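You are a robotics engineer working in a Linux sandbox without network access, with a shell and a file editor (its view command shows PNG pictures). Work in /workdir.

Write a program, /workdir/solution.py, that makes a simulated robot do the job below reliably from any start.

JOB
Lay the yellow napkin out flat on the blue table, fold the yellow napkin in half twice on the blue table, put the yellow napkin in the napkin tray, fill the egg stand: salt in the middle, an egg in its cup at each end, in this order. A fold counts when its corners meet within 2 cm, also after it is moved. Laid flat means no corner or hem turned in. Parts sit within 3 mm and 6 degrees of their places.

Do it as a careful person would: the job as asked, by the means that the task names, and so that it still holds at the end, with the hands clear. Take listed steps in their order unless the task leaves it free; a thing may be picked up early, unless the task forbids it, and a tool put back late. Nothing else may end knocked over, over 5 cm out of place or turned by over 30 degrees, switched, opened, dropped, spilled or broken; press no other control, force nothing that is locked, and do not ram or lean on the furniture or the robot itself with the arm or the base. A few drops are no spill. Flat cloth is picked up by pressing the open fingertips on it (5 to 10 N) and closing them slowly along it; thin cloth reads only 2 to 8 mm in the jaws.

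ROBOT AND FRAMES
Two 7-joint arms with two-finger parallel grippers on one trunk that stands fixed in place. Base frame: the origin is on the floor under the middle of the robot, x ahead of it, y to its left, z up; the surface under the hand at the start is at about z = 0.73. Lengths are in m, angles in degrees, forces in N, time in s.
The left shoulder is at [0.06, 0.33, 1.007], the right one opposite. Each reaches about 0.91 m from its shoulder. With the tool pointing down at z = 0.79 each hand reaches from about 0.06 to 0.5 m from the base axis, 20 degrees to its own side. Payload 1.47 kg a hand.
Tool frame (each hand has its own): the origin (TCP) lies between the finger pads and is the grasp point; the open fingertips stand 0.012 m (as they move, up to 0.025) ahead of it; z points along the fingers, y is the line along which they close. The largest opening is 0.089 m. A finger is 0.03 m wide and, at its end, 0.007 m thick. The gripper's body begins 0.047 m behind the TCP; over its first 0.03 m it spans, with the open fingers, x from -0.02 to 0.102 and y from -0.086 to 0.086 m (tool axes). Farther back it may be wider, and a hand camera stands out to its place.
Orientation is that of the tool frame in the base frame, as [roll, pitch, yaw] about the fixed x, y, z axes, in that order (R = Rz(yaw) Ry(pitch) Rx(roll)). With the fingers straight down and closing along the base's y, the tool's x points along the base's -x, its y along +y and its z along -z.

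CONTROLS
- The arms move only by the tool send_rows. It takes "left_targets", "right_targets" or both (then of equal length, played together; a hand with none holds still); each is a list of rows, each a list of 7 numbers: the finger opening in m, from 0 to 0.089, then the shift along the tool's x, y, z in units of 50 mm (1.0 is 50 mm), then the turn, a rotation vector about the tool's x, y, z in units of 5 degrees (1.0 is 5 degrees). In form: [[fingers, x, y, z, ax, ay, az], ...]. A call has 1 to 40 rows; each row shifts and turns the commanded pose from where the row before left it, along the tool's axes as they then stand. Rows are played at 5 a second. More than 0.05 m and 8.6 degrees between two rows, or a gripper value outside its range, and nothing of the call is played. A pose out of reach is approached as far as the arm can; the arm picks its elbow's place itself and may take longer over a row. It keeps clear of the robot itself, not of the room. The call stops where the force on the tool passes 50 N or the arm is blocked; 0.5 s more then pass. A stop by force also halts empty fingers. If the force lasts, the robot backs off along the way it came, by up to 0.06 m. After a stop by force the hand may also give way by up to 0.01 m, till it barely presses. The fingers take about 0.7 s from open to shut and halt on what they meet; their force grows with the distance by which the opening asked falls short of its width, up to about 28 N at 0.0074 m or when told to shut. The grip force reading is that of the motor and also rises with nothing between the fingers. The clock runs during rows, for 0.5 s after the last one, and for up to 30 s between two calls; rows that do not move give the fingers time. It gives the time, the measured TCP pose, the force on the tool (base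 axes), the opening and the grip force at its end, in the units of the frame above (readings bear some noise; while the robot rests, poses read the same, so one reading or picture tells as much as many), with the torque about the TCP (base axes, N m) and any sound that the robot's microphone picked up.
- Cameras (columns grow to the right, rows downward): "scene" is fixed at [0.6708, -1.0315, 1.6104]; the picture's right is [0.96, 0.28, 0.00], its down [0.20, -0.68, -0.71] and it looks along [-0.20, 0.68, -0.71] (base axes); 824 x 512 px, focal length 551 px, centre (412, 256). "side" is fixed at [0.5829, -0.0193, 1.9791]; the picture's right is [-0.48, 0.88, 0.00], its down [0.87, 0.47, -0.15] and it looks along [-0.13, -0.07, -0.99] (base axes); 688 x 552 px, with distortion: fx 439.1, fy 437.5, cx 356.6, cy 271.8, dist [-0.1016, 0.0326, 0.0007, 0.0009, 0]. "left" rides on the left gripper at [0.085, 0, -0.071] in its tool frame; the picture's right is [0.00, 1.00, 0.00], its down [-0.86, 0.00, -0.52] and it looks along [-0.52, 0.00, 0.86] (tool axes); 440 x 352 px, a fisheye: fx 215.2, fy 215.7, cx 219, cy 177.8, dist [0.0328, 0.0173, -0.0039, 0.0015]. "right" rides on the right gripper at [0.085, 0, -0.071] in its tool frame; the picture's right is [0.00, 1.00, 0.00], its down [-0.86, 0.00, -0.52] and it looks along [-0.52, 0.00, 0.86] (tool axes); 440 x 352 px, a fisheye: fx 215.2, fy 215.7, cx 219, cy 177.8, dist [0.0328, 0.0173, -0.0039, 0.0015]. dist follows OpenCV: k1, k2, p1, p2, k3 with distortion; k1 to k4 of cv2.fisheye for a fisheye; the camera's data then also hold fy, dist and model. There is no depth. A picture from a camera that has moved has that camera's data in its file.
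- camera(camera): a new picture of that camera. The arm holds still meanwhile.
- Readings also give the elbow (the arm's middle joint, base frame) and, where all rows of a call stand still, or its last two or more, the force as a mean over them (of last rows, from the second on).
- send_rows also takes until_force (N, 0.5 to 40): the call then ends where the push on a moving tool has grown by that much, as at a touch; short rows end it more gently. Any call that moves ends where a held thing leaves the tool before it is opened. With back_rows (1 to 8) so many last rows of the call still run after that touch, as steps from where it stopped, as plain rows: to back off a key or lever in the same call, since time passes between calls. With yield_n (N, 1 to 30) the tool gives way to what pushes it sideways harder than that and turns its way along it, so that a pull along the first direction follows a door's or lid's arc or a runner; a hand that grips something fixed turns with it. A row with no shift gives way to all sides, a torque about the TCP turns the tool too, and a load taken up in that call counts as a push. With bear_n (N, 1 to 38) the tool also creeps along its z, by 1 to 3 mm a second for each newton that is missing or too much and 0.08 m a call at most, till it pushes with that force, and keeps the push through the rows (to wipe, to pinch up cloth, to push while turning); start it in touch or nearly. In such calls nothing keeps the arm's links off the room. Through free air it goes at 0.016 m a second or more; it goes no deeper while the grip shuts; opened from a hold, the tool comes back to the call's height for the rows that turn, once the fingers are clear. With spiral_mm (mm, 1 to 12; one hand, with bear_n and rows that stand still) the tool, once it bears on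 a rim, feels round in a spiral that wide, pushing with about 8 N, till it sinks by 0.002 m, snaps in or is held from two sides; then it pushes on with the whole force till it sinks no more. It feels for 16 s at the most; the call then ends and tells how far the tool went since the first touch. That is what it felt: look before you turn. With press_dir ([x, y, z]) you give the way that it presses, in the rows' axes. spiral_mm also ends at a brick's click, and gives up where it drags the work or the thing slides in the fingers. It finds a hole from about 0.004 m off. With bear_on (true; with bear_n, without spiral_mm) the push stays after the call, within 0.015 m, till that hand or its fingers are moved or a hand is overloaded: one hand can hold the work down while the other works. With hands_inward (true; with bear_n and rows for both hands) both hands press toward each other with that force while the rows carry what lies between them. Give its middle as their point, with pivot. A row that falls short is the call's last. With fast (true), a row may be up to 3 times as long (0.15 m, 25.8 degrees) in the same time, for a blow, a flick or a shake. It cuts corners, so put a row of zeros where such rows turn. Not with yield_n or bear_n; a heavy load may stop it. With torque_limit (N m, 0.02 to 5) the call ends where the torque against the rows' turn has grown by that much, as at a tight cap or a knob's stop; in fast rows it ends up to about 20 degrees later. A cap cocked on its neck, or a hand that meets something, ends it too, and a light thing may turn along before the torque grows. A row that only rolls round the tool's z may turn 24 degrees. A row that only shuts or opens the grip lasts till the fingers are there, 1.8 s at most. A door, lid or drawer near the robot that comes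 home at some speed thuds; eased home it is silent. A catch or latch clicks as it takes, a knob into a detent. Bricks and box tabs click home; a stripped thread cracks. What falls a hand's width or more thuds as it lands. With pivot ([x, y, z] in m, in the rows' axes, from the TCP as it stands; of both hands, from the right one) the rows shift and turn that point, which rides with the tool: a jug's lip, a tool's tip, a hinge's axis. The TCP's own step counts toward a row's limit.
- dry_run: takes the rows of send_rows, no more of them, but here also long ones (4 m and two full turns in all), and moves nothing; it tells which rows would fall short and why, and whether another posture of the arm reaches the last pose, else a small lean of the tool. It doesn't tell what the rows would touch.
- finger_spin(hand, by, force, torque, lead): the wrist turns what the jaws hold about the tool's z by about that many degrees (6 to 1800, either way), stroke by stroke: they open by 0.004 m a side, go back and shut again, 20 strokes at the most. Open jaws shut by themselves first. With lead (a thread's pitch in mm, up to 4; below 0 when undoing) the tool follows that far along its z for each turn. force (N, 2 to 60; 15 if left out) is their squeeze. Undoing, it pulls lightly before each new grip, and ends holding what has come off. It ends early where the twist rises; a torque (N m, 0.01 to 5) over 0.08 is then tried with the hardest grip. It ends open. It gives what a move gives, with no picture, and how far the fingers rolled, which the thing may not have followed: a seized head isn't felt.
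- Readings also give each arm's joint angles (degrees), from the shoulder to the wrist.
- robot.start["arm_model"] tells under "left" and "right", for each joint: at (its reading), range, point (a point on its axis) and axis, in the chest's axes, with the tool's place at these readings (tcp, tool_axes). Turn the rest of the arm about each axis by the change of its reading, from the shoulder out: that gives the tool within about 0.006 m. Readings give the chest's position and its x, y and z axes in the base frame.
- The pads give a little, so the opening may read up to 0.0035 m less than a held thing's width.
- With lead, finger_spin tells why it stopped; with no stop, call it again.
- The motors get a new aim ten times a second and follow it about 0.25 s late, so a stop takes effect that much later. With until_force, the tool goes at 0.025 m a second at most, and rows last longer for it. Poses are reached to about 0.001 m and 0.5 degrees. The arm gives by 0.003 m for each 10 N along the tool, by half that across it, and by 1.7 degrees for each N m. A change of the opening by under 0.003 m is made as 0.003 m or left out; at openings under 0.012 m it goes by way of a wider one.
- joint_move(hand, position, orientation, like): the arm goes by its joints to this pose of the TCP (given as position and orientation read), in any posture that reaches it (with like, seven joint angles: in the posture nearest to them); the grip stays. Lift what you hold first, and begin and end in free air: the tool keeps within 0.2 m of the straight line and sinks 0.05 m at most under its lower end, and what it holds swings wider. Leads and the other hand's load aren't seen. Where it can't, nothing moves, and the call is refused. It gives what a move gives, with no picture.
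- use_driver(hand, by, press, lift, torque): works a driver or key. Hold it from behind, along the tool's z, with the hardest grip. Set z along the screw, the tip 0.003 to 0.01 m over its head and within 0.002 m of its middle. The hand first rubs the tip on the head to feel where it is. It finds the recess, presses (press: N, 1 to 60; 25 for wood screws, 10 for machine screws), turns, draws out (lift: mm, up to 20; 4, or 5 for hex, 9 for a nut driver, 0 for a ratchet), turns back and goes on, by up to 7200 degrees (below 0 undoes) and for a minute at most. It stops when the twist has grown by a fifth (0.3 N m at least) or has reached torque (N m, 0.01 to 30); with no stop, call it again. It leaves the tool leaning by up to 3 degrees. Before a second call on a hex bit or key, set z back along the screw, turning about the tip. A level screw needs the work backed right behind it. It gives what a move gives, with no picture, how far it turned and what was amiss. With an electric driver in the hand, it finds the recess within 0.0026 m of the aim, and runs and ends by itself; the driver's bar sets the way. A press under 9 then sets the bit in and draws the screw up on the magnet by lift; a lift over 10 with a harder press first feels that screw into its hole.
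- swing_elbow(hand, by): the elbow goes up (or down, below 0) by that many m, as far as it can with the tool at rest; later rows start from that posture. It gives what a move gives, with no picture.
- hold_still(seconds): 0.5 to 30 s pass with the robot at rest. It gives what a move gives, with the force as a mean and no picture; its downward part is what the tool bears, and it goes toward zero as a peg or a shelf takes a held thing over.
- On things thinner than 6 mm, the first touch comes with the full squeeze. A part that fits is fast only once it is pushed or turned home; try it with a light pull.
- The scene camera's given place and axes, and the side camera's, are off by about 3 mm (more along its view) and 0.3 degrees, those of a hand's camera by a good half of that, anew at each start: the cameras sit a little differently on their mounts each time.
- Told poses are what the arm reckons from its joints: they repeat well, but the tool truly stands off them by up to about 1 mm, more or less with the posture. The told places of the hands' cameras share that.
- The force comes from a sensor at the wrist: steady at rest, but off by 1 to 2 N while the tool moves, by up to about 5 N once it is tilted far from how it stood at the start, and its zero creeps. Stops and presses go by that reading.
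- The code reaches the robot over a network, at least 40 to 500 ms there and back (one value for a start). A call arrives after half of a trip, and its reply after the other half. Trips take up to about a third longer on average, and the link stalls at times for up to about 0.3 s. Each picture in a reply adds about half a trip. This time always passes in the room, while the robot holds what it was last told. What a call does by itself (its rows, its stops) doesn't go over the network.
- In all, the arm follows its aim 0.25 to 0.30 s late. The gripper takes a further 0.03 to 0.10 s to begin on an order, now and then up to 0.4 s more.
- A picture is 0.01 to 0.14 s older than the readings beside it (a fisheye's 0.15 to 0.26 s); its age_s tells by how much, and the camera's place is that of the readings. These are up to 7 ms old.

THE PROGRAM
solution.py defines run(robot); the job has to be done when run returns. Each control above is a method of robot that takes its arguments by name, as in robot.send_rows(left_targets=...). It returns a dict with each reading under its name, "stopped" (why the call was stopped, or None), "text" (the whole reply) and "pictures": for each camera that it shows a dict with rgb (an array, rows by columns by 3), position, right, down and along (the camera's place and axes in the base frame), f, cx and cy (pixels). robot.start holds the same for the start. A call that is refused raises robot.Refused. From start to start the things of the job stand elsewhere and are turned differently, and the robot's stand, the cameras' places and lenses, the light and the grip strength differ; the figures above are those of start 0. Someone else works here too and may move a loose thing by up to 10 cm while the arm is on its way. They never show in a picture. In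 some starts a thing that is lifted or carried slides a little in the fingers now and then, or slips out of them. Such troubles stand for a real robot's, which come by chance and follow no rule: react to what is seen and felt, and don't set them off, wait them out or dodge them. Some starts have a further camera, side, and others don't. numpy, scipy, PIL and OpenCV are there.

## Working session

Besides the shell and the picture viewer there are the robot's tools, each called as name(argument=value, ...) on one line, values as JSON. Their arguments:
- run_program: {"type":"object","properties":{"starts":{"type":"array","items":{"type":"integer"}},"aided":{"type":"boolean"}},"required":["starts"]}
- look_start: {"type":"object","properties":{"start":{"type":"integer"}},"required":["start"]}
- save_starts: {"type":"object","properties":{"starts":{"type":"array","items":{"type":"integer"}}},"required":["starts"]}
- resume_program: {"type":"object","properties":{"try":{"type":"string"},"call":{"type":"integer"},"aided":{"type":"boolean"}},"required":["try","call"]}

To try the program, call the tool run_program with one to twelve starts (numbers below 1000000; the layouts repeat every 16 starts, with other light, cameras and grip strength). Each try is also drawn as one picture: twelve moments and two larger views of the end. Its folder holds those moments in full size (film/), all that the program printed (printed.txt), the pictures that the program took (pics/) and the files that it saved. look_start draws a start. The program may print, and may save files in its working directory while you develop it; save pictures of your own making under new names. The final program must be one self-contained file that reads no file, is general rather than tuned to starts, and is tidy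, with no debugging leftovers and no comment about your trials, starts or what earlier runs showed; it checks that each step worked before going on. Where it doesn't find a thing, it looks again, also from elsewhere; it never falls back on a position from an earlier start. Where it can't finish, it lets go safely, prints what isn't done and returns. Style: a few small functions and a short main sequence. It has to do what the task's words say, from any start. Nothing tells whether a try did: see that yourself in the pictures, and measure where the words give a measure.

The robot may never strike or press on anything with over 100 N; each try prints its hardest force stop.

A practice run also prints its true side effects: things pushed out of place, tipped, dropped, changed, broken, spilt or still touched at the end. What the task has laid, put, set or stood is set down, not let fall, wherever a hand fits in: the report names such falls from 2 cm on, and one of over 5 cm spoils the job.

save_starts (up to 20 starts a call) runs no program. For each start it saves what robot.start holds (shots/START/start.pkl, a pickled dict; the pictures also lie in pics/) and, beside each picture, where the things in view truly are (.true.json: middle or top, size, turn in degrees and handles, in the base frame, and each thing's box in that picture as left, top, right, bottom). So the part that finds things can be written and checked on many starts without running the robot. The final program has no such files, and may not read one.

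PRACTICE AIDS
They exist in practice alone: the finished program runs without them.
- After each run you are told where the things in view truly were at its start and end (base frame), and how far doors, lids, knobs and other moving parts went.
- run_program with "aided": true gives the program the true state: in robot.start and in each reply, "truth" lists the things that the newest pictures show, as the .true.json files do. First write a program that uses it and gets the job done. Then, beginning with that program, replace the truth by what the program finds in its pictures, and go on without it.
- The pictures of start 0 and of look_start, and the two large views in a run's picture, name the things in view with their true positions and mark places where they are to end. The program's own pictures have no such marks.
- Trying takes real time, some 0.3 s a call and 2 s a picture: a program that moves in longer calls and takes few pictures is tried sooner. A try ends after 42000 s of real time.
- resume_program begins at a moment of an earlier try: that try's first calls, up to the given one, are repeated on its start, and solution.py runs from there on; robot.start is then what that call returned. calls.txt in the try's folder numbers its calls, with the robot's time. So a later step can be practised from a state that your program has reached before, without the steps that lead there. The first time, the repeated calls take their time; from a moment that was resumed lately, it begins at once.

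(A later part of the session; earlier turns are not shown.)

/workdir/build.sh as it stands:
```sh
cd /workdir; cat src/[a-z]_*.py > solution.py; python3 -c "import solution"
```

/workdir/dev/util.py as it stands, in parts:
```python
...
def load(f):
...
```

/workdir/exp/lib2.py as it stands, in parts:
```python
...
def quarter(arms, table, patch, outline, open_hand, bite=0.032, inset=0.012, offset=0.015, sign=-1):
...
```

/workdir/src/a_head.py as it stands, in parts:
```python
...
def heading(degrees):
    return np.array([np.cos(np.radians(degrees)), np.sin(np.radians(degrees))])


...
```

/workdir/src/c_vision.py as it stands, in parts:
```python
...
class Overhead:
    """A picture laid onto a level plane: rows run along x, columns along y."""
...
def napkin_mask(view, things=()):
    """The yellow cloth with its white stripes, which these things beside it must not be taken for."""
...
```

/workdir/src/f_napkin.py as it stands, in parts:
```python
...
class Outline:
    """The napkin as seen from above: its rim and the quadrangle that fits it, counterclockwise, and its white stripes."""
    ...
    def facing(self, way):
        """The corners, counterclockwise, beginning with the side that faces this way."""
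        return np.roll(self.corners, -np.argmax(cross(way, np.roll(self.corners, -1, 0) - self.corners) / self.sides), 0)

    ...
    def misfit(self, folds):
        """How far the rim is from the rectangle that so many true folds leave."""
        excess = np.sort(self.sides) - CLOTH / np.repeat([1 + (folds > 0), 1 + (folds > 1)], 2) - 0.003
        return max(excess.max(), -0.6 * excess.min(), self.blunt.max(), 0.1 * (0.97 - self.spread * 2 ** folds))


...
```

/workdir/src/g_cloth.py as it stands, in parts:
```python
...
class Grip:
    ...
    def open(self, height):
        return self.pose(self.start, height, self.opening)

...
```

```bash
cd /workdir; for d in runs/055_*; do echo $d; grep -v "changed by as much" $d/log.txt | cut -c1-190 | head -44; done | head -150; cat exp/e55.py | sed -n 1,70p
```

```text
runs/055_start112
   3.9 PATCH [0.457, -0.19] 0 0.272 0.300
   9.6 POSTURE view [3, -20, 26, 120, 9, 79, 116] [38, -14, -19, 112, -5, 81, 110] [0.003, 0.31, 1.298] [0.053, -0.357, 1.303] [0.38, 0.11, 1.06] [0.456, -0.218, 1.08]
  12.0 POSTURE above [37, -2, 17, 148, 87, 30, -20] [42, -52, -62, 170, -11, 54, 8] [0.082, 0.295, 1.302] [-0.069, -0.507, 1.209] [0.275, -0.058, 0.854] [0.274, -0.252, 0.854]
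  13.4 POSTURE beside [39, 9, 17, 151, 133, 35, -74] [39, -56, -90, 181, -48, 40, 10] [0.126, 0.257, 1.288] [-0.095, -0.524, 1.172] [0.245, -0.058, 0.784] [0.245, -0.247, 0.784]
  16.7 POSTURE under [51, 27, 14, 131, 140, 20, -76] [71, -40, -117, 179, -55, 13, 13] [0.163, 0.183, 1.244] [0.037, -0.541, 1.216] [0.244, -0.121, 0.725] [0.245, -0.23, 0.738]
  19.3 POSTURE shut [45, 20, 12, 142, 139, 36, -80] [66, -44, -106, 180, -55, 18, 19] [0.157, 0.216, 1.264] [0.018, -0.545, 1.209] [0.25, -0.096, 0.753] [0.25, -0.213, 0.758]
  20.3 POSTURE leg0 [44, 13, 14, 143, 132, 31, -70] [52, -55, -88, 180, -47, 33, 21] [0.135, 0.239, 1.28] [-0.047, -0.55, 1.176] [0.258, -0.098, 0.791] [0.258, -0.21, 0.796]
  21.7 POSTURE leg1 [37, 2, 14, 142, 96, 39, -23] [65, -65, -71, 162, -24, 61, 35] [0.1, 0.283, 1.298] [-0.006, -0.584, 1.147] [0.279, -0.1, 0.878] [0.281, -0.209, 0.882]
  23.4 POSTURE leg2 [36, -16, 14, 140, 75, 42, 3] [66, -71, -50, 150, -13, 75, 44] [0.029, 0.337, 1.303] [-0.011, -0.589, 1.135] [0.29, -0.1, 1.009] [0.292, -0.21, 1.015]
  24.7 POSTURE leg3 [34, -21, 14, 136, 66, 44, 9] [68, -71, -42, 142, -11, 78, 45] [0.006, 0.352, 1.299] [-0.004, -0.588, 1.141] [0.302, -0.1, 1.076] [0.302, -0.209, 1.081]
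  26.6 POSTURE leg4 [36, -19, 9, 136, 73, 64, 28] [72, -65, -52, 139, 6, 93, 57] [0.017, 0.351, 1.301] [0.019, -0.583, 1.159] [0.236, -0.099, 1.072] [0.239, -0.21, 1.077]
  28.2 POSTURE leg5 [37, -2, 10, 143, 86, 56, 2] [70, -63, -71, 155, -8, 78, 44] [0.086, 0.298, 1.302] [0.019, -0.584, 1.157] [0.234, -0.101, 0.922] [0.238, -0.21, 0.926]
  30.2 POSTURE leg6 [39, 0, 14, 140, 101, 30, -38] [60, -68, -66, 165, -31, 52, 32] [0.093, 0.287, 1.3] [-0.029, -0.582, 1.138] [0.32, -0.099, 0.895] [0.321, -0.21, 0.902]
  32.7 POSTURE leg7 [30, 25, 4, 111, 79, 40, -29] [102, -56, -93, 129, -30, 46, 25] [0.206, 0.241, 1.251] [0.162, -0.559, 1.167] [0.514, -0.099, 0.878] [0.513, -0.211, 0.88]
  34.6 POSTURE leg8 [31, 20, 7, 120, 85, 37, -34] [93, -55, -89, 139, -30, 44, 26] [0.184, 0.248, 1.265] [0.126, -0.568, 1.174] [0.466, -0.099, 0.871] [0.467, -0.209, 0.876]
  35.8 POSTURE leg9 [33, 18, 10, 126, 95, 34, -43] [86, -56, -89, 149, -34, 39, 27] [0.173, 0.247, 1.269] [0.095, -0.574, 1.173] [0.42, -0.099, 0.846] [0.42, -0.209, 0.851]
  37.0 POSTURE leg10 [34, 19, 11, 130, 105, 33, -53] [82, -54, -92, 157, -38, 33, 26] [0.174, 0.241, 1.267] [0.077, -0.573, 1.177] [0.38, -0.099, 0.814] [0.38, -0.21, 0.82]
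  41.2 POSTURE view [9, -19, 22, 120, 7, 78, 118] [61, -17, -39, 112, -11, 82, 115] [0.007, 0.319, 1.3] [0.066, -0.386, 1.299] [0.381, 0.11, 1.06] [0.458, -0.218, 1.079]
  43.5 POSTURE above [47, -2, 7, 148, 87, 30, -20] [51, -70, -76, 168, -35, 62, 26] [0.084, 0.295, 1.302] [-0.072, -0.573, 1.118] [0.274, -0.058, 0.853] [0.274, -0.251, 0.853]
  44.6 time: 44.6 | left_position: [0.2744, -0.0577, 0.853] | left_orientation: [138.0, 9.2, 0.0] | left_force: [-0.1, 0.3, -0.2] | left_torque: [-0.07, 0.0, 0.02] | left_width: 0.0496 | lef
  46.7 time: 46.7 | left_position: [0.2745, -0.0578, 0.8529] | left_orientation: [138.0, 9.2, 0.0] | left_force: [-0.1, 0.1, -0.2] | left_torque: [-0.03, 0.0, 0.01] | left_width: 0.0496 | le
  46.7 POSTURE swung [47, -2, 7, 148, 87, 30, -20] [6, -31, -17, 168, 30, 59, -24] [0.084, 0.295, 1.302] [-0.044, -0.356, 1.285] [0.274, -0.058, 0.853] [0.275, -0.251, 0.853]
  49.6 POSTURE beside [48, 9, 7, 151, 133, 36, -72] [38, -79, -102, 178, -70, 60, 24] [0.12, 0.252, 1.288] [-0.136, -0.549, 1.054] [0.245, -0.058, 0.784] [0.245, -0.247, 0.783]
  52.5 POSTURE under [56, 27, 9, 132, 138, 22, -73] [51, -75, -120, 175, -88, 50, 31] [0.154, 0.179, 1.246] [-0.087, -0.584, 1.056] [0.245, -0.12, 0.726] [0.244, -0.229, 0.738]
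  55.2 POSTURE shut [50, 20, 8, 143, 138, 36, -77] [52, -77, -115, 176, -86, 51, 36] [0.148, 0.212, 1.265] [-0.08, -0.589, 1.05] [0.25, -0.095, 0.753] [0.25, -0.214, 0.758]
  56.2 POSTURE leg0 [50, 13, 9, 143, 133, 32, -70] [51, -82, -101, 177, -74, 57, 38] [0.129, 0.235, 1.281] [-0.084, -0.589, 1.039] [0.258, -0.099, 0.791] [0.258, -0.21, 0.796]
  57.5 POSTURE leg1 [43, 2, 8, 142, 96, 39, -23] [71, -86, -78, 160, -42, 73, 52] [0.099, 0.283, 1.298] [0.012, -0.622, 1.04] [0.278, -0.1, 0.878] [0.281, -0.211, 0.883]
  59.9 POSTURE leg2 [42, -15, 8, 140, 74, 41, 2] [78, -86, -54, 149, -26, 82, 58] [0.035, 0.342, 1.303] [0.043, -0.623, 1.059] [0.291, -0.099, 1.009] [0.292, -0.21, 1.014]
  61.0 POSTURE leg3 [40, -21, 10, 136, 64, 41, 11] [82, -83, -44, 141, -24, 84, 59] [0.012, 0.359, 1.299] [0.057, -0.618, 1.081] [0.301, -0.1, 1.076] [0.302, -0.21, 1.081]
  63.0 POSTURE leg4 [41, -19, 4, 137, 72, 63, 28] [84, -80, -54, 139, -5, 93, 71] [0.023, 0.357, 1.301] [0.07, -0.616, 1.088] [0.236, -0.099, 1.072] [0.239, -0.21, 1.077]
  65.3 POSTURE leg5 [42, -2, 5, 143, 86, 56, 3] [76, -83, -76, 154, -23, 83, 60] [0.086, 0.3, 1.302] [0.039, -0.623, 1.057] [0.236, -0.1, 0.922] [0.238, -0.21, 0.926]
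  67.3 POSTURE leg6 [45, 0, 8, 140, 100, 29, -37] [69, -87, -73, 163, -50, 65, 47] [0.092, 0.288, 1.3] [0.001, -0.62, 1.036] [0.32, -0.099, 0.897] [0.32, -0.21, 0.901]
  69.9 POSTURE leg7 [34, 25, -1, 111, 81, 42, -30] [102, -80, -87, 126, -55, 62, 42] [0.203, 0.233, 1.25] [0.172, -0.601, 1.06] [0.513, -0.101, 0.876] [0.512, -0.212, 0.881]
  71.8 POSTURE leg8 [36, 20, 2, 119, 86, 38, -34] [95, -80, -86, 136, -55, 59, 43] [0.18, 0.242, 1.265] [0.137, -0.613, 1.06] [0.466, -0.099, 0.871] [0.466, -0.208, 0.876]
  73.0 POSTURE leg9 [38, 18, 4, 126, 96, 35, -42] [87, -81, -88, 146, -60, 57, 45] [0.169, 0.242, 1.27] [0.099, -0.621, 1.054] [0.42, -0.099, 0.845] [0.42, -0.21, 0.851]
  74.1 POSTURE leg10 [39, 19, 6, 131, 106, 34, -53] [81, -81, -94, 154, -65, 54, 44] [0.168, 0.235, 1.268] [0.067, -0.625, 1.047] [0.379, -0.1, 0.814] [0.38, -0.21, 0.82]
runs/055_start114
   3.9 PATCH [0.501, -0.072] 0 0.316 0.398
   9.7 POSTURE view [33, -29, -12, 128, -6, 80, 114] [69, 5, -44, 94, 4, 82, 115] [-0.015, 0.391, 1.288] [0.117, -0.284, 1.296] [0.38, 0.228, 1.06] [0.5, -0.101, 1.079]
  11.9 POSTURE above [105, -29, -73, 158, 40, 20, -3] [78, -41, -70, 163, -3, 33, 19] [0.141, 0.44, 1.271] [0.071, -0.513, 1.241] [0.324, 0.043, 0.854] [0.326, -0.149, 0.852]
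  13.4 POSTURE beside [122, -64, -99, 167, 37, -18, -30] [91, -35, -87, 175, -3, 5, 8] [0.247, 0.528, 1.128] [0.116, -0.495, 1.248] [0.295, 0.045, 0.784] [0.294, -0.144, 0.783]
  16.2 POSTURE under [153, -68, -110, 153, 39, -33, -25] [121, -38, -112, 171, 2, -10, 2] [0.33, 0.414, 1.101] [0.204, -0.474, 1.225] [0.296, -0.017, 0.725] [0.296, -0.126, 0.739]
  18.7 POSTURE shut [136, -73, -108, 160, 31, -28, -29] [118, -36, -103, 171, 3, -7, 7] [0.3, 0.493, 1.075] [0.189, -0.465, 1.239] [0.299, 0.008, 0.753] [0.3, -0.111, 0.759]
  19.7 POSTURE leg0 [133, -65, -100, 161, 36, -22, -25] [102, -34, -85, 170, 2, 3, 12] [0.282, 0.492, 1.122] [0.144, -0.475, 1.253] [0.309, 0.004, 0.791] [0.308, -0.107, 0.796]
  21.1 POSTURE leg1 [116, -37, -82, 153, 45, 20, -4] [89, -38, -71, 154, 4, 41, 25] [0.183, 0.46, 1.245] [0.107, -0.497, 1.249] [0.328, 0.003, 0.877] [0.33, -0.107, 0.883]
  22.7 POSTURE leg2 [88, -36, -51, 147, 34, 35, 17] [78, -46, -50, 143, 2, 58, 38] [0.095, 0.476, 1.264] [0.061, -0.52, 1.236] [0.342, 0.004, 1.01] [0.343, -0.107, 1.015]
  23.9 POSTURE leg3 [80, -38, -41, 142, 28, 38, 24] [76, -47, -43, 136, 0, 62, 40] [0.07, 0.481, 1.263] [0.05, -0.523, 1.234] [0.35, 0.003, 1.076] [0.351, -0.107, 1.081]
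  25.8 POSTURE leg4 [84, -38, -48, 142, 40, 56, 38] [84, -43, -55, 132, 18, 81, 49] [0.084, 0.486, 1.259] [0.083, -0.512, 1.241] [0.285, 0.004, 1.072] [0.289, -0.106, 1.076]
  27.4 POSTURE leg5 [105, -28, -75, 149, 51, 46, 12] [92, -37, -73, 146, 15, 63, 32] [0.142, 0.439, 1.272] [0.117, -0.494, 1.249] [0.286, 0.004, 0.922] [0.29, -0.107, 0.926]
  29.4 POSTURE leg6 [114, -33, -76, 150, 57, 13, -23] [82, -37, -62, 157, 0, 29, 21] [0.167, 0.445, 1.26] [0.083, -0.493, 1.255] [0.371, 0.004, 0.897] [0.37, -0.108, 0.902]
  31.9 POSTURE leg7 [150, -40, -122, 115, 36, 28, -14] [133, -38, -113, 118, 0, 37, 12] [0.263, 0.395, 1.214] [0.228, -0.44, 1.227] [0.564, 0.005, 0.876] [0.564, -0.107, 0.882]
  33.8 POSTURE leg8 [143, -37, -114, 125, 40, 23, -17] [124, -34, -105, 129, 2, 32, 12] [0.245, 0.408, 1.227] [0.198, -0.446, 1.244] [0.515, 0.004, 0.872] [0.516, -0.108, 0.875]
  35.0 POSTURE leg9 [140, -39, -109, 133, 46, 16, -24] [118, -33, -100, 140, 4, 25, 10] [0.244, 0.422, 1.222] [0.184, -0.455, 1.248] [0.469, 0.004, 0.846] [0.47, -0.106, 0.852]
  36.3 POSTURE leg10 [138, -46, -106, 140, 48, 6, -30] [116, -33, -100, 148, 3, 18, 9] [0.259, 0.441, 1.199] [0.181, -0.458, 1.247] [0.43, 0.003, 0.815] [0.43, -0.108, 0.82]
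  40.2 POSTURE view [38, -30, -16, 128, -8, 80, 115] [73, 6, -48, 94, 4, 82, 114] [-0.01, 0.403, 1.287] [0.116, -0.281, 1.295] [0.38, 0.229, 1.06] [0.501, -0.1, 1.079]
  42.4 POSTURE above [106, -32, -75, 158, 32, 17, 3] [79, -45, -74, 162, -11, 34, 24] [0.149, 0.453, 1.263] [0.074, -0.532, 1.226] [0.325, 0.044, 0.853] [0.324, -0.15, 0.853]
  43.9 time: 43.9 | left_position: [0.3256, 0.0437, 0.8536] | left_orientation: [138.2, 9.2, 0.3] | left_force: [0.2, 0.2, -0.1] | left_torque: [-0.03, 0.01, -0.03] | left_width: 0.0504 | le
  45.9 time: 45.9 | left_position: [0.3258, 0.044, 0.8537] | left_orientation: [138.2, 9.2, 0.3] | left_force: [0.1, 0.1, 0.2] | left_torque: [0.01, 0.0, -0.01] | left_width: 0.0504 | left_g
  45.9 POSTURE swung [91, -15, -58, 155, 61, 30, -17] [32, -18, -17, 160, 46, 46, -18] [0.105, 0.38, 1.297] [0.034, -0.364, 1.302] [0.326, 0.044, 0.854] [0.324, -0.149, 0.853]
  47.3 POSTURE beside [100, 9, -67, 160, 110, 52, -66] [42, -10, -16, 167, 79, 28, -48] [0.096, 0.255, 1.293] [0.068, -0.342, 1.304] [0.295, 0.046, 0.784] [0.295, -0.144, 0.783]
  50.6 POSTURE under [102, 30, -52, 148, 124, 51, -56] [44, 5, -14, 161, 100, 32, -66] [0.063, 0.149, 1.244] [0.124, -0.285, 1.294] [0.294, -0.018, 0.726] [0.295, -0.126, 0.739]
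  53.2 POSTURE shut [96, 26, -56, 154, 121, 62, -64] [46, 1, -12, 161, 95, 29, -57] [0.086, 0.172, 1.258] [0.107, -0.298, 1.299] [0.3, 0.007, 0.752] [0.299, -0.111, 0.758]
  54.1 POSTURE leg0 [102, 14, -62, 154, 114, 52, -61] [45, -8, -12, 163, 81, 27, -42] [0.087, 0.229, 1.286] [0.075, -0.331, 1.304] [0.308, 0.004, 0.791] [0.308, -0.107, 0.796]
  55.7 POSTURE leg1 [100, -10, -68, 149, 75, 43, -22] [35, -13, -16, 150, 45, 54, -6] [0.113, 0.35, 1.299] [0.054, -0.351, 1.304] [0.329, 0.003, 0.877] [0.331, -0.107, 0.882]
  57.3 POSTURE leg2 [77, -30, -42, 146, 45, 40, 10] [31, -27, -12, 141, 34, 67, 11] [0.07, 0.446, 1.281] [-0.01, -0.386, 1.291] [0.342, 0.005, 1.01] [0.342, -0.107, 1.015]
  58.4 POSTURE leg3 [73, -34, -36, 141, 38, 42, 17] [32, -32, -12, 135, 30, 70, 14] [0.052, 0.46, 1.275] [-0.027, -0.397, 1.283] [0.352, 0.004, 1.076] [0.352, -0.108, 1.08]
  60.4 POSTURE leg4 [73, -39, -36, 147, 47, 57, 37] [33, -28, -16, 135, 39, 95, 28] [0.045, 0.482, 1.263] [-0.011, -0.393, 1.289] [0.25, 0.003, 1.071] [0.254, -0.107, 1.077]
  62.7 POSTURE leg5 [86, -22, -53, 154, 63, 51, 6] [33, -17, -16, 150, 42, 77, 10] [0.096, 0.412, 1.291] [0.038, -0.362, 1.302] [0.251, 0.004, 0.922] [0.254, -0.107, 0.926]
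  64.7 POSTURE leg6 [93, -11, -59, 147, 80, 33, -36] [37, -19, -14, 154, 46, 39, -11] [0.106, 0.357, 1.3] [0.029, -0.369, 1.301] [0.37, 0.003, 0.896] [0.37, -0.107, 0.902]
  66.5 POSTURE leg7 [65, 39, -56, 110, 93, 76, -35] [32, 19, -20, 114, 54, 54, -23] [0.187, 0.161, 1.217] [0.19, -0.271, 1.268] [0.565, 0.004, 0.877] [0.565, -0.106, 0.882]
  68.4 POSTURE leg8 [73, 31, -58, 120, 92, 70, -38] [34, 11, -20, 125, 54, 48, -23] [0.155, 0.177, 1.244] [0.155, -0.287, 1.286] [0.515, 0.004, 0.871] [0.515, -0.107, 0.876]
  69.6 POSTURE leg9 [78, 28, -58, 129, 96, 66, -44] [35, 7, -18, 135, 57, 43, -27] [0.136, 0.182, 1.254] [0.137, -0.295, 1.292] [0.469, 0.003, 0.846] [0.47, -0.107, 0.852]
  70.7 POSTURE leg10 [80, 26, -56, 136, 101, 64, -50] [36, 6, -16, 142, 65, 39, -35] [0.13, 0.183, 1.256] [0.133, -0.294, 1.293] [0.43, 0.003, 0.814] [0.43, -0.107, 0.819]
runs/055_start115
   3.8 PATCH [0.507, -0.182] 0 0.322 0.298
   9.4 POSTURE view [46, -19, -11, 120, -4, 78, 127] [58, -4, -41, 102, -3, 81, 107] [0.035, 0.371, 1.301] [0.1, -0.332, 1.302] [0.379, 0.118, 1.06] [0.508, -0.209, 1.078]
  11.8 POSTURE above [80, 7, -31, 137, 83, 35, -18] [58, -55, -77, 159, -23, 55, 14] [0.101, 0.253, 1.292] [-0.022, -0.555, 1.184] [0.325, -0.085, 0.854] [0.325, -0.279, 0.853]
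  13.1 POSTURE beside [79, 17, -27, 143, 125, 42, -62] [53, -50, -91, 171, -35, 36, 5] [0.108, 0.207, 1.274] [-0.032, -0.541, 1.196] [0.296, -0.085, 0.784] [0.295, -0.274, 0.784]
  16.4 POSTURE under [82, 33, -21, 126, 123, 32, -50] [75, -43, -112, 170, -41, 18, 6] [0.107, 0.135, 1.227] [0.051, -0.55, 1.207] [0.294, -0.147, 0.724] [0.296, -0.256, 0.738]
  18.9 POSTURE shut [80, 27, -25, 135, 130, 44, -62] [71, -44, -104, 171, -38, 21, 9] [0.113, 0.162, 1.247] [0.04, -0.549, 1.208] [0.3, -0.122, 0.753] [0.3, -0.24, 0.758]
  19.9 POSTURE leg0 [80, 21, -25, 135, 123, 39, -56] [61, -50, -88, 171, -35, 31, 13] [0.109, 0.188, 1.264] [-0.002, -0.55, 1.198] [0.308, -0.127, 0.791] [0.307, -0.238, 0.797]
  21.3 POSTURE leg1 [74, 11, -27, 132, 93, 46, -20] [69, -54, -75, 153, -17, 60, 25] [0.112, 0.238, 1.285] [0.026, -0.564, 1.188] [0.329, -0.126, 0.877] [0.331, -0.236, 0.882]
  22.9 POSTURE leg2 [75, -5, -26, 130, 69, 40, 4] [66, -59, -56, 141, -9, 76, 32] [0.088, 0.317, 1.303] [0.005, -0.565, 1.182] [0.342, -0.126, 1.009] [0.343, -0.237, 1.016]
  24.0 POSTURE leg3 [73, -11, -23, 126, 57, 37, 12] [66, -60, -48, 135, -8, 78, 34] [0.077, 0.345, 1.304] [-0.001, -0.563, 1.182] [0.352, -0.126, 1.077] [0.352, -0.237, 1.081]
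  25.9 POSTURE leg4 [72, -9, -27, 127, 68, 60, 29] [72, -53, -58, 129, 7, 98, 46] [0.082, 0.337, 1.304] [0.034, -0.551, 1.205] [0.285, -0.127, 1.071] [0.289, -0.237, 1.076]
  27.8 POSTURE leg5 [71, 8, -28, 132, 85, 61, 4] [74, -51, -76, 144, -4, 80, 33] [0.11, 0.258, 1.291] [0.05, -0.556, 1.201] [0.286, -0.126, 0.922] [0.288, -0.237, 0.926]
  29.7 POSTURE leg6 [79, 10, -31, 130, 96, 35, -33] [64, -56, -70, 156, -22, 49, 20] [0.105, 0.242, 1.288] [0.002, -0.562, 1.184] [0.37, -0.127, 0.897] [0.37, -0.237, 0.902]
  32.3 POSTURE leg7 [58, 39, -34, 97, 91, 58, -25] [109, -52, -101, 118, -21, 49, 16] [0.199, 0.16, 1.208] [0.187, -0.536, 1.181] [0.564, -0.126, 0.877] [0.564, -0.237, 0.882]
  34.2 POSTURE leg8 [64, 33, -34, 107, 93, 54, -29] [100, -50, -96, 129, -21, 46, 15] [0.172, 0.168, 1.23] [0.15, -0.547, 1.19] [0.516, -0.126, 0.87] [0.515, -0.237, 0.876]
  35.3 POSTURE leg9 [67, 29, -31, 115, 97, 49, -35] [93, -49, -94, 139, -22, 40, 15] [0.157, 0.173, 1.24] [0.123, -0.552, 1.196] [0.469, -0.126, 0.846] [0.47, -0.238, 0.852]
  36.5 POSTURE leg10 [68, 29, -29, 120, 105, 47, -42] [88, -50, -96, 148, -27, 34, 15] [0.151, 0.169, 1.241] [0.105, -0.558, 1.192] [0.43, -0.127, 0.814] [0.43, -0.237, 0.82]
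  41.2 POSTURE view [54, -20, -17, 121, -6, 78, 129] [67, -5, -50, 102, -3, 81, 108] [0.042, 0.38, 1.3] [0.1, -0.337, 1.302] [0.38, 0.118, 1.06] [0.507, -0.211, 1.078]
  43.6 POSTURE above [94, 9, -45, 137, 85, 37, -18] [60, -60, -79, 158, -29, 58, 19] [0.091, 0.244, 1.29] [-0.022, -0.571, 1.161] [0.326, -0.086, 0.853] [0.326, -0.28, 0.853]
  44.6 time: 44.6 | left_position: [0.3265, -0.0859, 0.8534] | left_orientation: [138.1, 9.1, 0.4] | left_force: [-0.4, -0.3, 0.6] | left_torque: [0.06, -0.07, 0.06] | left_width: 0.0504 | l
  46.5 time: 46.5 | left_position: [0.3265, -0.0859, 0.8533] | left_orientation: [138.1, 9.1, 0.4] | left_force: [-0.3, -0.1, 0.4] | left_torque: [0.02, -0.05, 0.04] | left_width: 0.0504 | l
  46.5 POSTURE swung [94, 9, -45, 137, 85, 37, -18] [23, -20, -36, 158, 25, 56, -25] [0.091, 0.244, 1.29] [0.015, -0.382, 1.297] [0.326, -0.086, 0.853] [0.326, -0.28, 0.853]
  48.0 POSTURE beside [92, 19, -40, 143, 125, 45, -58] [29, -18, -42, 171, 40, 36, -46] [0.089, 0.194, 1.27] [0.03, -0.387, 1.298] [0.295, -0.085, 0.784] [0.295, -0.273, 0.784]
  51.3 POSTURE under [95, 36, -35, 127, 124, 38, -44] [43, 2, -46, 166, 71, 39, -70] [0.071, 0.119, 1.217] [0.12, -0.325, 1.299] [0.295, -0.147, 0.725] [0.295, -0.257, 0.738]
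  53.8 POSTURE shut [92, 30, -37, 136, 131, 49, -57] [43, -6, -43, 168, 64, 35, -59] [0.085, 0.146, 1.24] [0.09, -0.351, 1.302] [0.3, -0.122, 0.753] [0.301, -0.24, 0.758]
  55.0 POSTURE leg0 [92, 24, -38, 136, 124, 44, -53] [37, -20, -40, 170, 43, 34, -39] [0.086, 0.173, 1.259] [0.031, -0.394, 1.296] [0.308, -0.127, 0.791] [0.308, -0.237, 0.796]
  56.3 POSTURE leg1 [88, 13, -42, 132, 95, 49, -19] [29, -20, -34, 153, 27, 63, -13] [0.098, 0.227, 1.284] [0.024, -0.383, 1.298] [0.328, -0.126, 0.877] [0.329, -0.237, 0.882]
  57.9 POSTURE leg2 [88, -6, -40, 130, 68, 39, 4] [25, -32, -28, 140, 22, 80, 0] [0.094, 0.322, 1.303] [-0.033, -0.401, 1.281] [0.342, -0.126, 1.011] [0.343, -0.237, 1.015]
  59.0 POSTURE leg3 [89, -13, -38, 127, 52, 34, 15] [26, -37, -25, 134, 21, 82, 4] [0.092, 0.356, 1.302] [-0.054, -0.411, 1.27] [0.351, -0.126, 1.075] [0.352, -0.236, 1.082]
  60.9 POSTURE leg4 [92, -17, -39, 132, 63, 50, 33] [25, -31, -29, 133, 25, 108, 18] [0.095, 0.377, 1.299] [-0.031, -0.4, 1.282] [0.25, -0.127, 1.071] [0.254, -0.238, 1.077]
  62.5 POSTURE leg5 [92, 3, -44, 138, 88, 57, 4] [26, -20, -33, 149, 23, 88, 2] [0.094, 0.274, 1.297] [0.018, -0.382, 1.297] [0.251, -0.126, 0.922] [0.253, -0.237, 0.926]
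  64.4 POSTURE leg6 [95, 12, -48, 131, 99, 39, -33] [29, -27, -32, 156, 28, 51, -18] [0.091, 0.23, 1.286] [-0.007, -0.4, 1.288] [0.37, -0.126, 0.896] [0.369, -0.238, 0.902]
  66.9 POSTURE leg7 [67, 44, -46, 97, 97, 65, -24] [33, 20, -39, 115, 53, 66, -35] [0.184, 0.134, 1.194] [0.194, -0.283, 1.269] [0.562, -0.129, 0.876] [0.564, -0.237, 0.882]
  68.8 POSTURE leg8 [73, 37, -46, 107, 97, 60, -29] [35, 11, -39, 126, 50, 60, -35] [0.157, 0.145, 1.219] [0.158, -0.302, 1.287] [0.516, -0.125, 0.871] [0.516, -0.237, 0.876]
  70.0 POSTURE leg9 [78, 34, -46, 115, 102, 56, -34] [37, 5, -39, 137, 50, 54, -38] [0.136, 0.146, 1.228] [0.133, -0.317, 1.295] [0.47, -0.126, 0.846] [0.47, -0.237, 0.851]
  71.2 POSTURE leg10 [81, 33, -43, 121, 108, 53, -40] [37, 3, -38, 145, 54, 49, -44] [0.126, 0.145, 1.231] [0.126, -0.321, 1.297] [0.43, -0.127, 0.815] [0.43, -0.237, 0.82]
runs/055_start117
   3.0 PATCH [0.487, -0.04] -8 0.272 0.400
   8.2 POSTURE view [-10, -31, 17, 129, 9, 81, 93] [35, 4, -4, 93, 0, 82, 121] [-0.046, 0.297, 1.283] [0.123, -0.29, 1.295] [0.379, 0.261, 1.06] [0.487, -0.068, 1.08]
  10.3 POSTURE above [37, -21, -6, 165, 68, 41, -22] [61, -31, -36, 169, 35, 32, 2] [0.019, 0.368, 1.299] [0.031, -0.445, 1.28] [0.275, 0.081, 0.854] [0.275, -0.111, 0.853]
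  11.9 POSTURE beside [41, -5, -10, 170, 109, 45, -72] [72, -15, -29, 171, 96, 17, -50] [0.086, 0.32, 1.303] [0.074, -0.37, 1.302] [0.246, 0.082, 0.784] [0.245, -0.108, 0.783]
  14.6 POSTURE under [50, 14, 0, 155, 130, 34, -78] [73, 3, -28, 164, 116, 29, -68] [0.138, 0.237, 1.279] [0.102, -0.277, 1.297] [0.245, 0.02, 0.724] [0.245, -0.089, 0.739]
  17.0 POSTURE shut [43, 8, -5, 163, 121, 47, -80] [73, -1, -26, 163, 112, 25, -60] [0.13, 0.271, 1.29] [0.094, -0.295, 1.301] [0.25, 0.045, 0.754] [0.25, -0.074, 0.758]
  17.8 POSTURE leg0 [43, -2, -4, 164, 115, 42, -70] [73, -11, -25, 165, 95, 18, -43] [0.093, 0.304, 1.302] [0.078, -0.347, 1.304] [0.258, 0.04, 0.791] [0.258, -0.07, 0.796]
  19.0 POSTURE leg1 [38, -16, -8, 160, 78, 49, -24] [56, -22, -25, 158, 44, 44, 5] [0.042, 0.354, 1.303] [0.042, -0.397, 1.297] [0.278, 0.04, 0.878] [0.28, -0.069, 0.882]
  20.5 POSTURE leg2 [35, -35, -7, 155, 59, 56, 1] [48, -36, -17, 148, 30, 60, 23] [-0.037, 0.407, 1.278] [-0.016, -0.437, 1.274] [0.292, 0.04, 1.009] [0.294, -0.07, 1.015]
  21.5 POSTURE leg3 [33, -40, -5, 149, 53, 58, 7] [47, -40, -14, 141, 25, 63, 28] [-0.061, 0.415, 1.265] [-0.031, -0.447, 1.265] [0.302, 0.04, 1.076] [0.301, -0.07, 1.081]
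  23.4 POSTURE leg4 [34, -36, -10, 149, 58, 78, 27] [50, -31, -23, 137, 38, 86, 36] [-0.044, 0.412, 1.274] [0.006, -0.428, 1.283] [0.236, 0.04, 1.071] [0.24, -0.07, 1.076]
  24.8 POSTURE leg5 [36, -19, -12, 159, 67, 67, 1] [52, -19, -28, 151, 44, 69, 16] [0.028, 0.367, 1.301] [0.048, -0.385, 1.299] [0.235, 0.041, 0.923] [0.238, -0.07, 0.926]
  26.6 POSTURE leg6 [39, -18, -7, 159, 83, 40, -37] [52, -26, -18, 160, 42, 31, 0] [0.031, 0.361, 1.302] [0.021, -0.406, 1.292] [0.32, 0.041, 0.896] [0.321, -0.07, 0.902]
  28.2 POSTURE leg7 [33, 16, -17, 123, 77, 55, -39] [52, 14, -34, 123, 58, 50, -22] [0.178, 0.272, 1.274] [0.151, -0.261, 1.282] [0.514, 0.041, 0.877] [0.513, -0.07, 0.881]
  29.3 POSTURE leg8 [34, 10, -15, 133, 80, 52, -42] [55, 5, -33, 134, 57, 42, -21] [0.15, 0.285, 1.287] [0.123, -0.289, 1.295] [0.464, 0.04, 0.871] [0.465, -0.069, 0.876]
  30.3 POSTURE leg9 [36, 7, -13, 141, 86, 48, -48] [57, 1, -30, 142, 61, 36, -24] [0.137, 0.289, 1.292] [0.109, -0.303, 1.299] [0.42, 0.041, 0.846] [0.42, -0.071, 0.852]
  31.3 POSTURE leg10 [37, 8, -11, 146, 93, 47, -56] [58, 1, -28, 149, 71, 32, -33] [0.139, 0.284, 1.29] [0.107, -0.301, 1.299] [0.38, 0.04, 0.814] [0.379, -0.07, 0.819]
  35.0 POSTURE view [-2, -30, 11, 129, 6, 81, 97] [36, 4, -5, 93, 1, 82, 121] [-0.043, 0.316, 1.286] [0.123, -0.29, 1.295] [0.38, 0.26, 1.059] [0.487, -0.068, 1.079]
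  37.1 POSTURE above [49, -22, -18, 166, 65, 37, -20] [58, -30, -33, 169, 36, 33, 0] [0.031, 0.389, 1.297] [0.027, -0.439, 1.282] [0.274, 0.081, 0.854] [0.274, -0.112, 0.853]
  38.0 time: 38.0 | left_position: [0.2746, 0.081, 0.8534] | left_orientation: [138.1, 9.2, -0.1] | left_force: [0.0, 0.2, 1.2] | left_torque: [0.1, -0.02, 0.0] | left_width: 0.0496 | left_g
  39.0 time: 39.0 | left_position: [0.2746, 0.081, 0.8534] | left_orientation: [138.1, 9.2, -0.1] | left_force: [0.3, -0.2, 1.3] | left_torque: [0.15, 0.02, -0.04] | left_width: 0.0496 | lef
  39.0 POSTURE swung [49, -22, -18, 166, 65, 37, -20] [50, -28, -24, 168, 43, 36, -5] [0.031, 0.389, 1.297] [0.017, -0.415, 1.289] [0.275, 0.081, 0.853] [0.275, -0.112, 0.854]
  40.2 POSTURE beside [55, -6, -24, 170, 109, 44, -73] [77, -16, -34, 171, 95, 16, -50] [0.088, 0.327, 1.303] [0.079, -0.377, 1.3] [0.245, 0.082, 0.784] [0.245, -0.108, 0.784]
  42.8 POSTURE under [64, 14, -13, 156, 129, 37, -74] [78, 4, -33, 164, 116, 29, -67] [0.124, 0.228, 1.28] [0.1, -0.275, 1.297] [0.245, 0.019, 0.726] [0.245, -0.088, 0.739]
  45.2 POSTURE shut [57, 8, -18, 163, 122, 49, -79] [78, -1, -31, 163, 112, 24, -60] [0.124, 0.262, 1.29] [0.094, -0.296, 1.301] [0.25, 0.045, 0.752] [0.25, -0.074, 0.758]
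  46.2 POSTURE leg0 [57, -2, -18, 164, 115, 42, -70] [82, -13, -34, 165, 94, 16, -43] [0.095, 0.307, 1.302] [0.086, -0.355, 1.303] [0.258, 0.04, 0.792] [0.258, -0.071, 0.796]
  47.4 POSTURE leg1 [54, -17, -24, 161, 76, 45, -23] [59, -23, -28, 158, 42, 43, 5] [0.056, 0.373, 1.302] [0.046, -0.403, 1.295] [0.279, 0.04, 0.876] [0.281, -0.069, 0.882]
  48.8 POSTURE leg2 [46, -36, -16, 155, 54, 51, 5] [50, -36, -19, 148, 28, 59, 25] [-0.022, 0.435, 1.273] [-0.014, -0.444, 1.272] [0.291, 0.041, 1.01] [0.292, -0.07, 1.016]
  49.8 POSTURE leg3 [44, -41, -13, 150, 48, 53, 12] [50, -40, -16, 141, 24, 63, 29] [-0.043, 0.446, 1.261] [-0.026, -0.453, 1.264] [0.303, 0.041, 1.076] [0.302, -0.07, 1.08]
  51.6 POSTURE leg4 [45, -39, -18, 150, 54, 72, 30] [54, -32, -26, 137, 37, 84, 38] [-0.031, 0.443, 1.267] [0.01, -0.438, 1.28] [0.235, 0.04, 1.072] [0.239, -0.07, 1.077]
  53.0 POSTURE leg5 [49, -20, -24, 159, 64, 63, 2] [55, -19, -30, 151, 43, 69, 16] [0.04, 0.386, 1.299] [0.05, -0.389, 1.299] [0.236, 0.04, 0.922] [0.238, -0.07, 0.925]
  54.9 POSTURE leg6 [52, -19, -19, 159, 80, 36, -36] [56, -27, -22, 161, 40, 30, 2] [0.042, 0.381, 1.3] [0.026, -0.415, 1.29] [0.32, 0.041, 0.897] [0.32, -0.07, 0.902]
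  56.7 POSTURE leg7 [45, 18, -30, 123, 80, 59, -40] [54, 14, -36, 123, 58, 50, -22] [0.174, 0.253, 1.271] [0.151, -0.259, 1.282] [0.514, 0.04, 0.876] [0.514, -0.07, 0.881]
  57.7 POSTURE leg8 [48, 11, -29, 133, 81, 54, -42] [57, 5, -34, 134, 57, 43, -21] [0.145, 0.274, 1.287] [0.123, -0.289, 1.295] [0.464, 0.04, 0.872] [0.465, -0.07, 0.877]
  59.0 POSTURE leg9 [49, 8, -27, 141, 86, 50, -48] [58, 2, -32, 142, 61, 37, -25] [0.134, 0.28, 1.291] [0.111, -0.3, 1.299] [0.42, 0.04, 0.846] [0.421, -0.07, 0.85]
  60.0 POSTURE leg10 [50, 8, -25, 147, 94, 48, -56] [60, 1, -29, 149, 72, 31, -33] [0.134, 0.275, 1.29] [0.107, -0.301, 1.3] [0.38, 0.041, 0.813] [0.38, -0.07, 0.819]
runs/055_start120
   1.7 WOUND left [-42.0, -52.0, 33.0, 131.0, 25.0, 96.0, 162.0] [13.0, 0.0, 0.0, 110.0, 0.0, 70.0, -167.0] [-0.0007, -0.0003, -0.0003]


def posture(arms, tag):
    log('POSTURE', tag, *(np.round(arms.state[h + '_joint angles']).astype(int) for h in HANDS), *(np.round(arms.state[h + '_elbow'], 3) for h in HANDS),
        *(np.round(arms.position(h), 3) for h in HANDS))


def run(robot):
    arms = Arms(robot)
    ARMS.append(arms)
    try:
        table = Table(arms)
        patch = choose_patch(table)
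        log('PATCH', patch.centre, patch.yaw, table.front, table.left)
        table.front = round((table.front - 0.02) / 0.05) * 0.05 + 0.02
        edge, _ = choose_lane(table, patch, CLOTH - 0.03, [0])
        for variant in range(2):
            xy = np.clip(patch.centre, table.spot(0.1, 0.8), table.spot(0.26, 0.25))
            arms.settle({'right': eye(xy, 0.42, -270), 'left': aside('left', (0, min(xy[1], table.left - 0.4)))})
            posture(arms, 'view')
            bar = Clamps(table.front, edge[1] + np.array([0.08, -0.08]), (48, 55))
            above, beside, below, under, *rising, raised, shut = bar.taking()
            arms.travel(above)
            posture(arms, 'above')
            if variant:
                for h in HANDS:
                    r = robot.swing_elbow(hand=h, by=0.3)
                    arms.state.update(r)
                    log(r['text'][:300].replace('\n', ' | '))
                posture(arms, 'swung')
            for tag, legs, step in (('beside', [beside], 0.048), ('under', [below, under], 0.012), ('shut', [*rising, raised, shut], 0.012)):
                arms.move(*legs, step=step)
                posture(arms, tag)
            bar.span -= SAG
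            over, edge2 = bar.middle + (0.08, 0), bar.middle + (0.02, 0)
            end, legs = doubling(bar, edge2, 0, 0.045 if not variant else 0.045 + 0.035 * (table.front > 0.3))
            for k, leg in enumerate([bar.pose(bar.middle + (0.008, 0), 0.045, 0)] + lifting(bar, over, edge2, 0, bar.hang)[:-1] + legs):
                stopped = arms.move(leg, step=0.04)
                posture(arms, f'leg{k}')
                if stopped:
                    break
            arms.move({h: (at(arms.position(h), 1.0),) for h in HANDS})
    except Exception:
        import traceback
        log(*traceback.format_exc().split('\n')[-6:])
```

```bash
cd /workdir; sh build.sh; cat dev/quarter_data.py; cat dev/quarter_fit.py; python3 dev/quarter_fit.py 2>&1 | cut -c1-200 | head -50
```

```text
"""overall and close pictures of the twice-folded napkin with the true corners -> v/quarter.pkl"""
import sys,re,ast,glob,json,pickle; sys.path[:0]=['/workdir','/workdir/dev']
from util import *; import solution as S
def own(l): return np.array(ast.literal_eval(re.search(r'own=(\[\[.*?\]\])',l).group(1)))
out=[]
for d in sys.argv[1:]:
    L=open(d+'/log.txt').read().split('\n')
    T=[own(l) for l in L if 'TRUTH close' in l]
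    lens={h:[np.array(ast.literal_eval(re.search(r'\[.*?\]',l).group(0)))/1000 for l in L if k in l][:1] for h,k in (('left',' lens ['),('right',' lens right'))}
    F=sorted(glob.glob(d+'/pics/*left.json')+glob.glob(d+'/pics/*right.json'))
    J=[json.load(open(f)) for f in F]
    idx=[i for i in range(1,len(F)) if F[i].endswith('left.json') and abs(J[i]['position'][2]-.881)<.003 and F[i-1].endswith('right.json') and abs(J[i-1]['position'][2]-1.15)<.004]
    if len(idx)!=len(T): print(d,len(idx),len(T))
    for i,t in zip(idx,T):
        a,b=load(F[i-1][:-4]+'png'),load(F[i][:-4]+'png')
        out.append(dict(name=d[5:8]+'_'+d.split('start')[1],over=a,close=b,own=t,lens=lens))
pickle.dump(out,open('v/quarter.pkl','wb')); print(len(out))
import sys,pickle; sys.path[:0]=['/workdir','/workdir/dev']
from util import *; import solution as S
from scipy import spatial
D=pickle.load(open('v/quarter.pkl','rb')); R=[]
for s in D:
    p=s['over']; c=s['own']; true=spatial.distance.pdist(c).max()*1000
    if true>60: continue
    view=S.Overhead(p,c[:,:2].mean(0)+(.08,-.08),0.2); o=S.Outline(view,S.napkin_mask(view))
    q=o.facing(-S.heading(0))   # near left, near right, far right, far left
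    sides=np.linalg.norm(np.roll(q,-1,0)-q,axis=1)*1000   # near, right(crease 1), far(crease 2), left
    blunt=spatial.distance.cdist(q,o.rim).min(1)*1000
    ang=[np.degrees(np.arccos(S.unit(q[(k+1)%4]-q[k])@S.unit(q[k-1]-q[k])))-90 for k in range(4)]
    diag=np.linalg.norm(q[0]-q[2])*1000,np.linalg.norm(q[1]-q[3])*1000
    ey,ex=S.unit(q[3]-q[2]+q[0]-q[1]),S.unit(q[3]+q[2]-q[0]-q[1])
    R.append((true,s['name'],np.ptp(c[:,:2]@ey)*1000,np.ptp(c[:,:2]@ex)*1000,np.ptp(c[:,2])*1000,sides,blunt,ang,diag,o.spread,o.misfit(2)*1000))
for r in sorted(R,key=lambda r:r[0]):
    print('%2.0f %-7s y%3.0f x%3.0f z%3.0f | N R F L %s | blunt %s | ang %s | diag %3.0f %3.0f | %.3f | %2.0f'%(*r[:5],' '.join('%3.0f'%v for v in r[5]),' '.join('%2.0f'%v for v in r[6]),' '.join('%3.0f'%v for v in r[7]),*r[8],*r[9:]))
 5 054_127 y  4 x  4 z  2 | N R F L 174 158 170 164 | blunt  4  9  2  4 | ang  -0  -2   4  -2 | diag 232 239 | 0.252 |  9
 8 054_118 y  8 x  7 z  2 | N R F L 173 159 169 160 | blunt  5 10  3  2 | ang  -0  -1   1  -0 | diag 233 235 | 0.250 | 10
11 054_120 y  8 x  3 z  8 | N R F L 168 168 170 168 | blunt  5  9  3  2 | ang  -0   1  -1   0 | diag 239 237 | 0.263 |  9
13 054_114 y  9 x  5 z 12 | N R F L 166 174 159 173 | blunt  2  9  2  0 | ang   1  -3   3  -1 | diag 234 241 | 0.261 |  9
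14 052_109 y 13 x  7 z  6 | N R F L 183 154 168 167 | blunt  6 12  1  3 | ang  -4  -1   6  -0 | diag 236 239 | 0.260 | 15
14 054_124 y 14 x  6 z  4 | N R F L 169 158 174 164 | blunt  1 12  1  6 | ang   3  -1   3  -5 | diag 229 241 | 0.251 | 12
15 048_91  y 10 x  7 z 12 | N R F L 171 170 170 170 | blunt  2  3 10  1 | ang   0  -1   1  -0 | diag 239 242 | 0.264 | 10
16 054_126 y 10 x 12 z  7 | N R F L 165 169 160 171 | blunt  9  3  2  0 | ang  -2   0   1   1 | diag 236 234 | 0.253 |  9
17 052_99  y 12 x 12 z  4 | N R F L 171 164 169 171 | blunt  0  7  3  2 | ang  -2   2   1  -0 | diag 240 237 | 0.262 |  7
18 048_89  y 13 x 13 z  9 | N R F L 174 169 169 173 | blunt  5  2 12  0 | ang  -3   2  -0   2 | diag 246 239 | 0.266 | 12
18 052_111 y 17 x  2 z  7 | N R F L 180 170 170 171 | blunt  3 14 11  2 | ang  -0  -3   4  -0 | diag 240 248 | 0.267 | 14
19 048_82  y 19 x  6 z  9 | N R F L 170 171 168 167 | blunt  1  5  3  1 | ang   0  -1  -0   1 | diag 239 239 | 0.262 |  5
19 048_80  y 12 x 11 z 13 | N R F L 169 170 172 172 | blunt  2  3  2  3 | ang  -0   1  -0  -1 | diag 242 241 | 0.269 |  4
20 054_120 y 19 x  6 z  5 | N R F L 173 172 170 172 | blunt  1 14 12  0 | ang   2  -3   3  -2 | diag 238 248 | 0.265 | 14
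21 052_110 y 19 x 15 z 13 | N R F L 180 154 176 168 | blunt  3 11  1  6 | ang   0  -2   7  -5 | diag 232 247 | 0.259 | 12
21 054_115 y 15 x 20 z  7 | N R F L 168 174 169 174 | blunt  7 18 10  1 | ang   0  -0   0  -0 | diag 242 243 | 0.258 | 18
22 052_108 y 22 x 11 z  4 | N R F L 182 174 174 173 | blunt  2 17 13  1 | ang   0  -3   3  -0 | diag 245 252 | 0.279 | 17
24 052_98  y 23 x 10 z  6 | N R F L 185 165 167 178 | blunt  6  5 12  3 | ang  -6  -0   4   2 | diag 247 243 | 0.272 | 17
24 052_101 y 21 x 10 z 12 | N R F L 182 175 168 170 | blunt  1 19 11  1 | ang  -1  -4   2   2 | diag 244 247 | 0.274 | 19
24 052_100 y 12 x 23 z  1 | N R F L 185 175 168 171 | blunt  8 20  9  0 | ang  -1  -4   3   2 | diag 245 249 | 0.274 | 20
25 052_103 y 25 x  7 z  1 | N R F L 182 179 169 171 | blunt  4 22 11  2 | ang  -1  -4   1   3 | diag 247 248 | 0.275 | 22
26 048_95  y 23 x 11 z 11 | N R F L 185 169 168 179 | blunt 11  2  4  2 | ang  -7   2   1   4 | diag 254 241 | 0.281 | 17
26 054_116 y 15 x 25 z  5 | N R F L 164 170 170 178 | blunt  4  9  4  4 | ang   1   1   1  -3 | diag 239 243 | 0.267 | 10
28 054_115 y 27 x 11 z  3 | N R F L 194 175 168 157 | blunt  4 20  5  2 | ang  -3  -6  -0   9 | diag 248 243 | 0.269 | 26
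28 048_83  y 24 x 20 z  4 | N R F L 174 168 169 166 | blunt  1  6  3  3 | ang  -1  -1   1   1 | diag 239 239 | 0.262 |  6
29 052_96  y 29 x 11 z  5 | N R F L 183 152 167 167 | blunt  3  8  3  2 | ang  -3  -3   8  -2 | diag 232 240 | 0.258 | 15
31 048_86  y 13 x 24 z 16 | N R F L 188 164 171 177 | blunt 17  4  5  2 | ang  -6   0   4   2 | diag 250 244 | 0.278 | 20
32 048_81  y 21 x 23 z  7 | N R F L 182 167 171 178 | blunt 20  3  6  0 | ang  -6   3   0   3 | diag 253 239 | 0.275 | 20
32 054_121 y 23 x 19 z 14 | N R F L 171 179 168 166 | blunt  5 17  3  2 | ang   4  -5   1  -0 | diag 236 248 | 0.268 | 17
```

```bash
cd /workdir; cat > dev/quarter_close.py <<'E'
import sys,pickle; sys.path[:0]=['/workdir','/workdir/dev']
from util import *; import solution as S, cv2
from scipy import spatial
D=pickle.load(open('v/quarter.pkl','rb')); T=[]
for s in D:
    p=s['over']; c=s['own']; true=spatial.distance.pdist(c).max()*1000
    if true>60: continue
    view=S.Overhead(p,c[:,:2].mean(0)+(.08,-.08),0.2); o=S.Outline(view,S.napkin_mask(view))
    if o.misfit(2)>.0145: continue
    corner=o.facing(-S.heading(0))[0]; pic=s['close']; pic.setdefault('hue',p['hue'])
    v=S.Overhead(pic,corner+(.025,-.025),.05,S.TABLE+.005,.0003)
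    im=np.ascontiguousarray(cv2.remap(pic['rgb'],v.uv,None,cv2.INTER_CUBIC)[::-1,::-1,::-1])
    for k,q in enumerate(c[np.argsort(c[:,2])]):
        q=(v.lens+(q-v.lens)*(v.z-v.lens[2])/(q[2]-v.lens[2]))[:2]
        px=tuple(int(round(x)) for x in (np.array(im.shape[1::-1])-1-(q-v.origin)[::-1]/v.cell))
        cv2.circle(im,px,2,[(255,0,0),(0,160,0),(0,0,255),(0,0,0)][k],-1)
    cv2.putText(im,f"{true:.0f} {s['name']} m{o.misfit(2)*1000:.0f}",(3,325),0,.6,(0,0,0),2); T.append((true,im))
T=[t[1] for t in sorted(T,key=lambda t:t[0])]; T+=[T[0]*0]*(-len(T)%4)
cv2.imwrite('v/m.jpg',np.vstack([np.hstack(T[i:i+4]) for i in range(0,len(T),4)]),[1,90])
E
python3 dev/quarter_close.py
```

```text
(no output)
```

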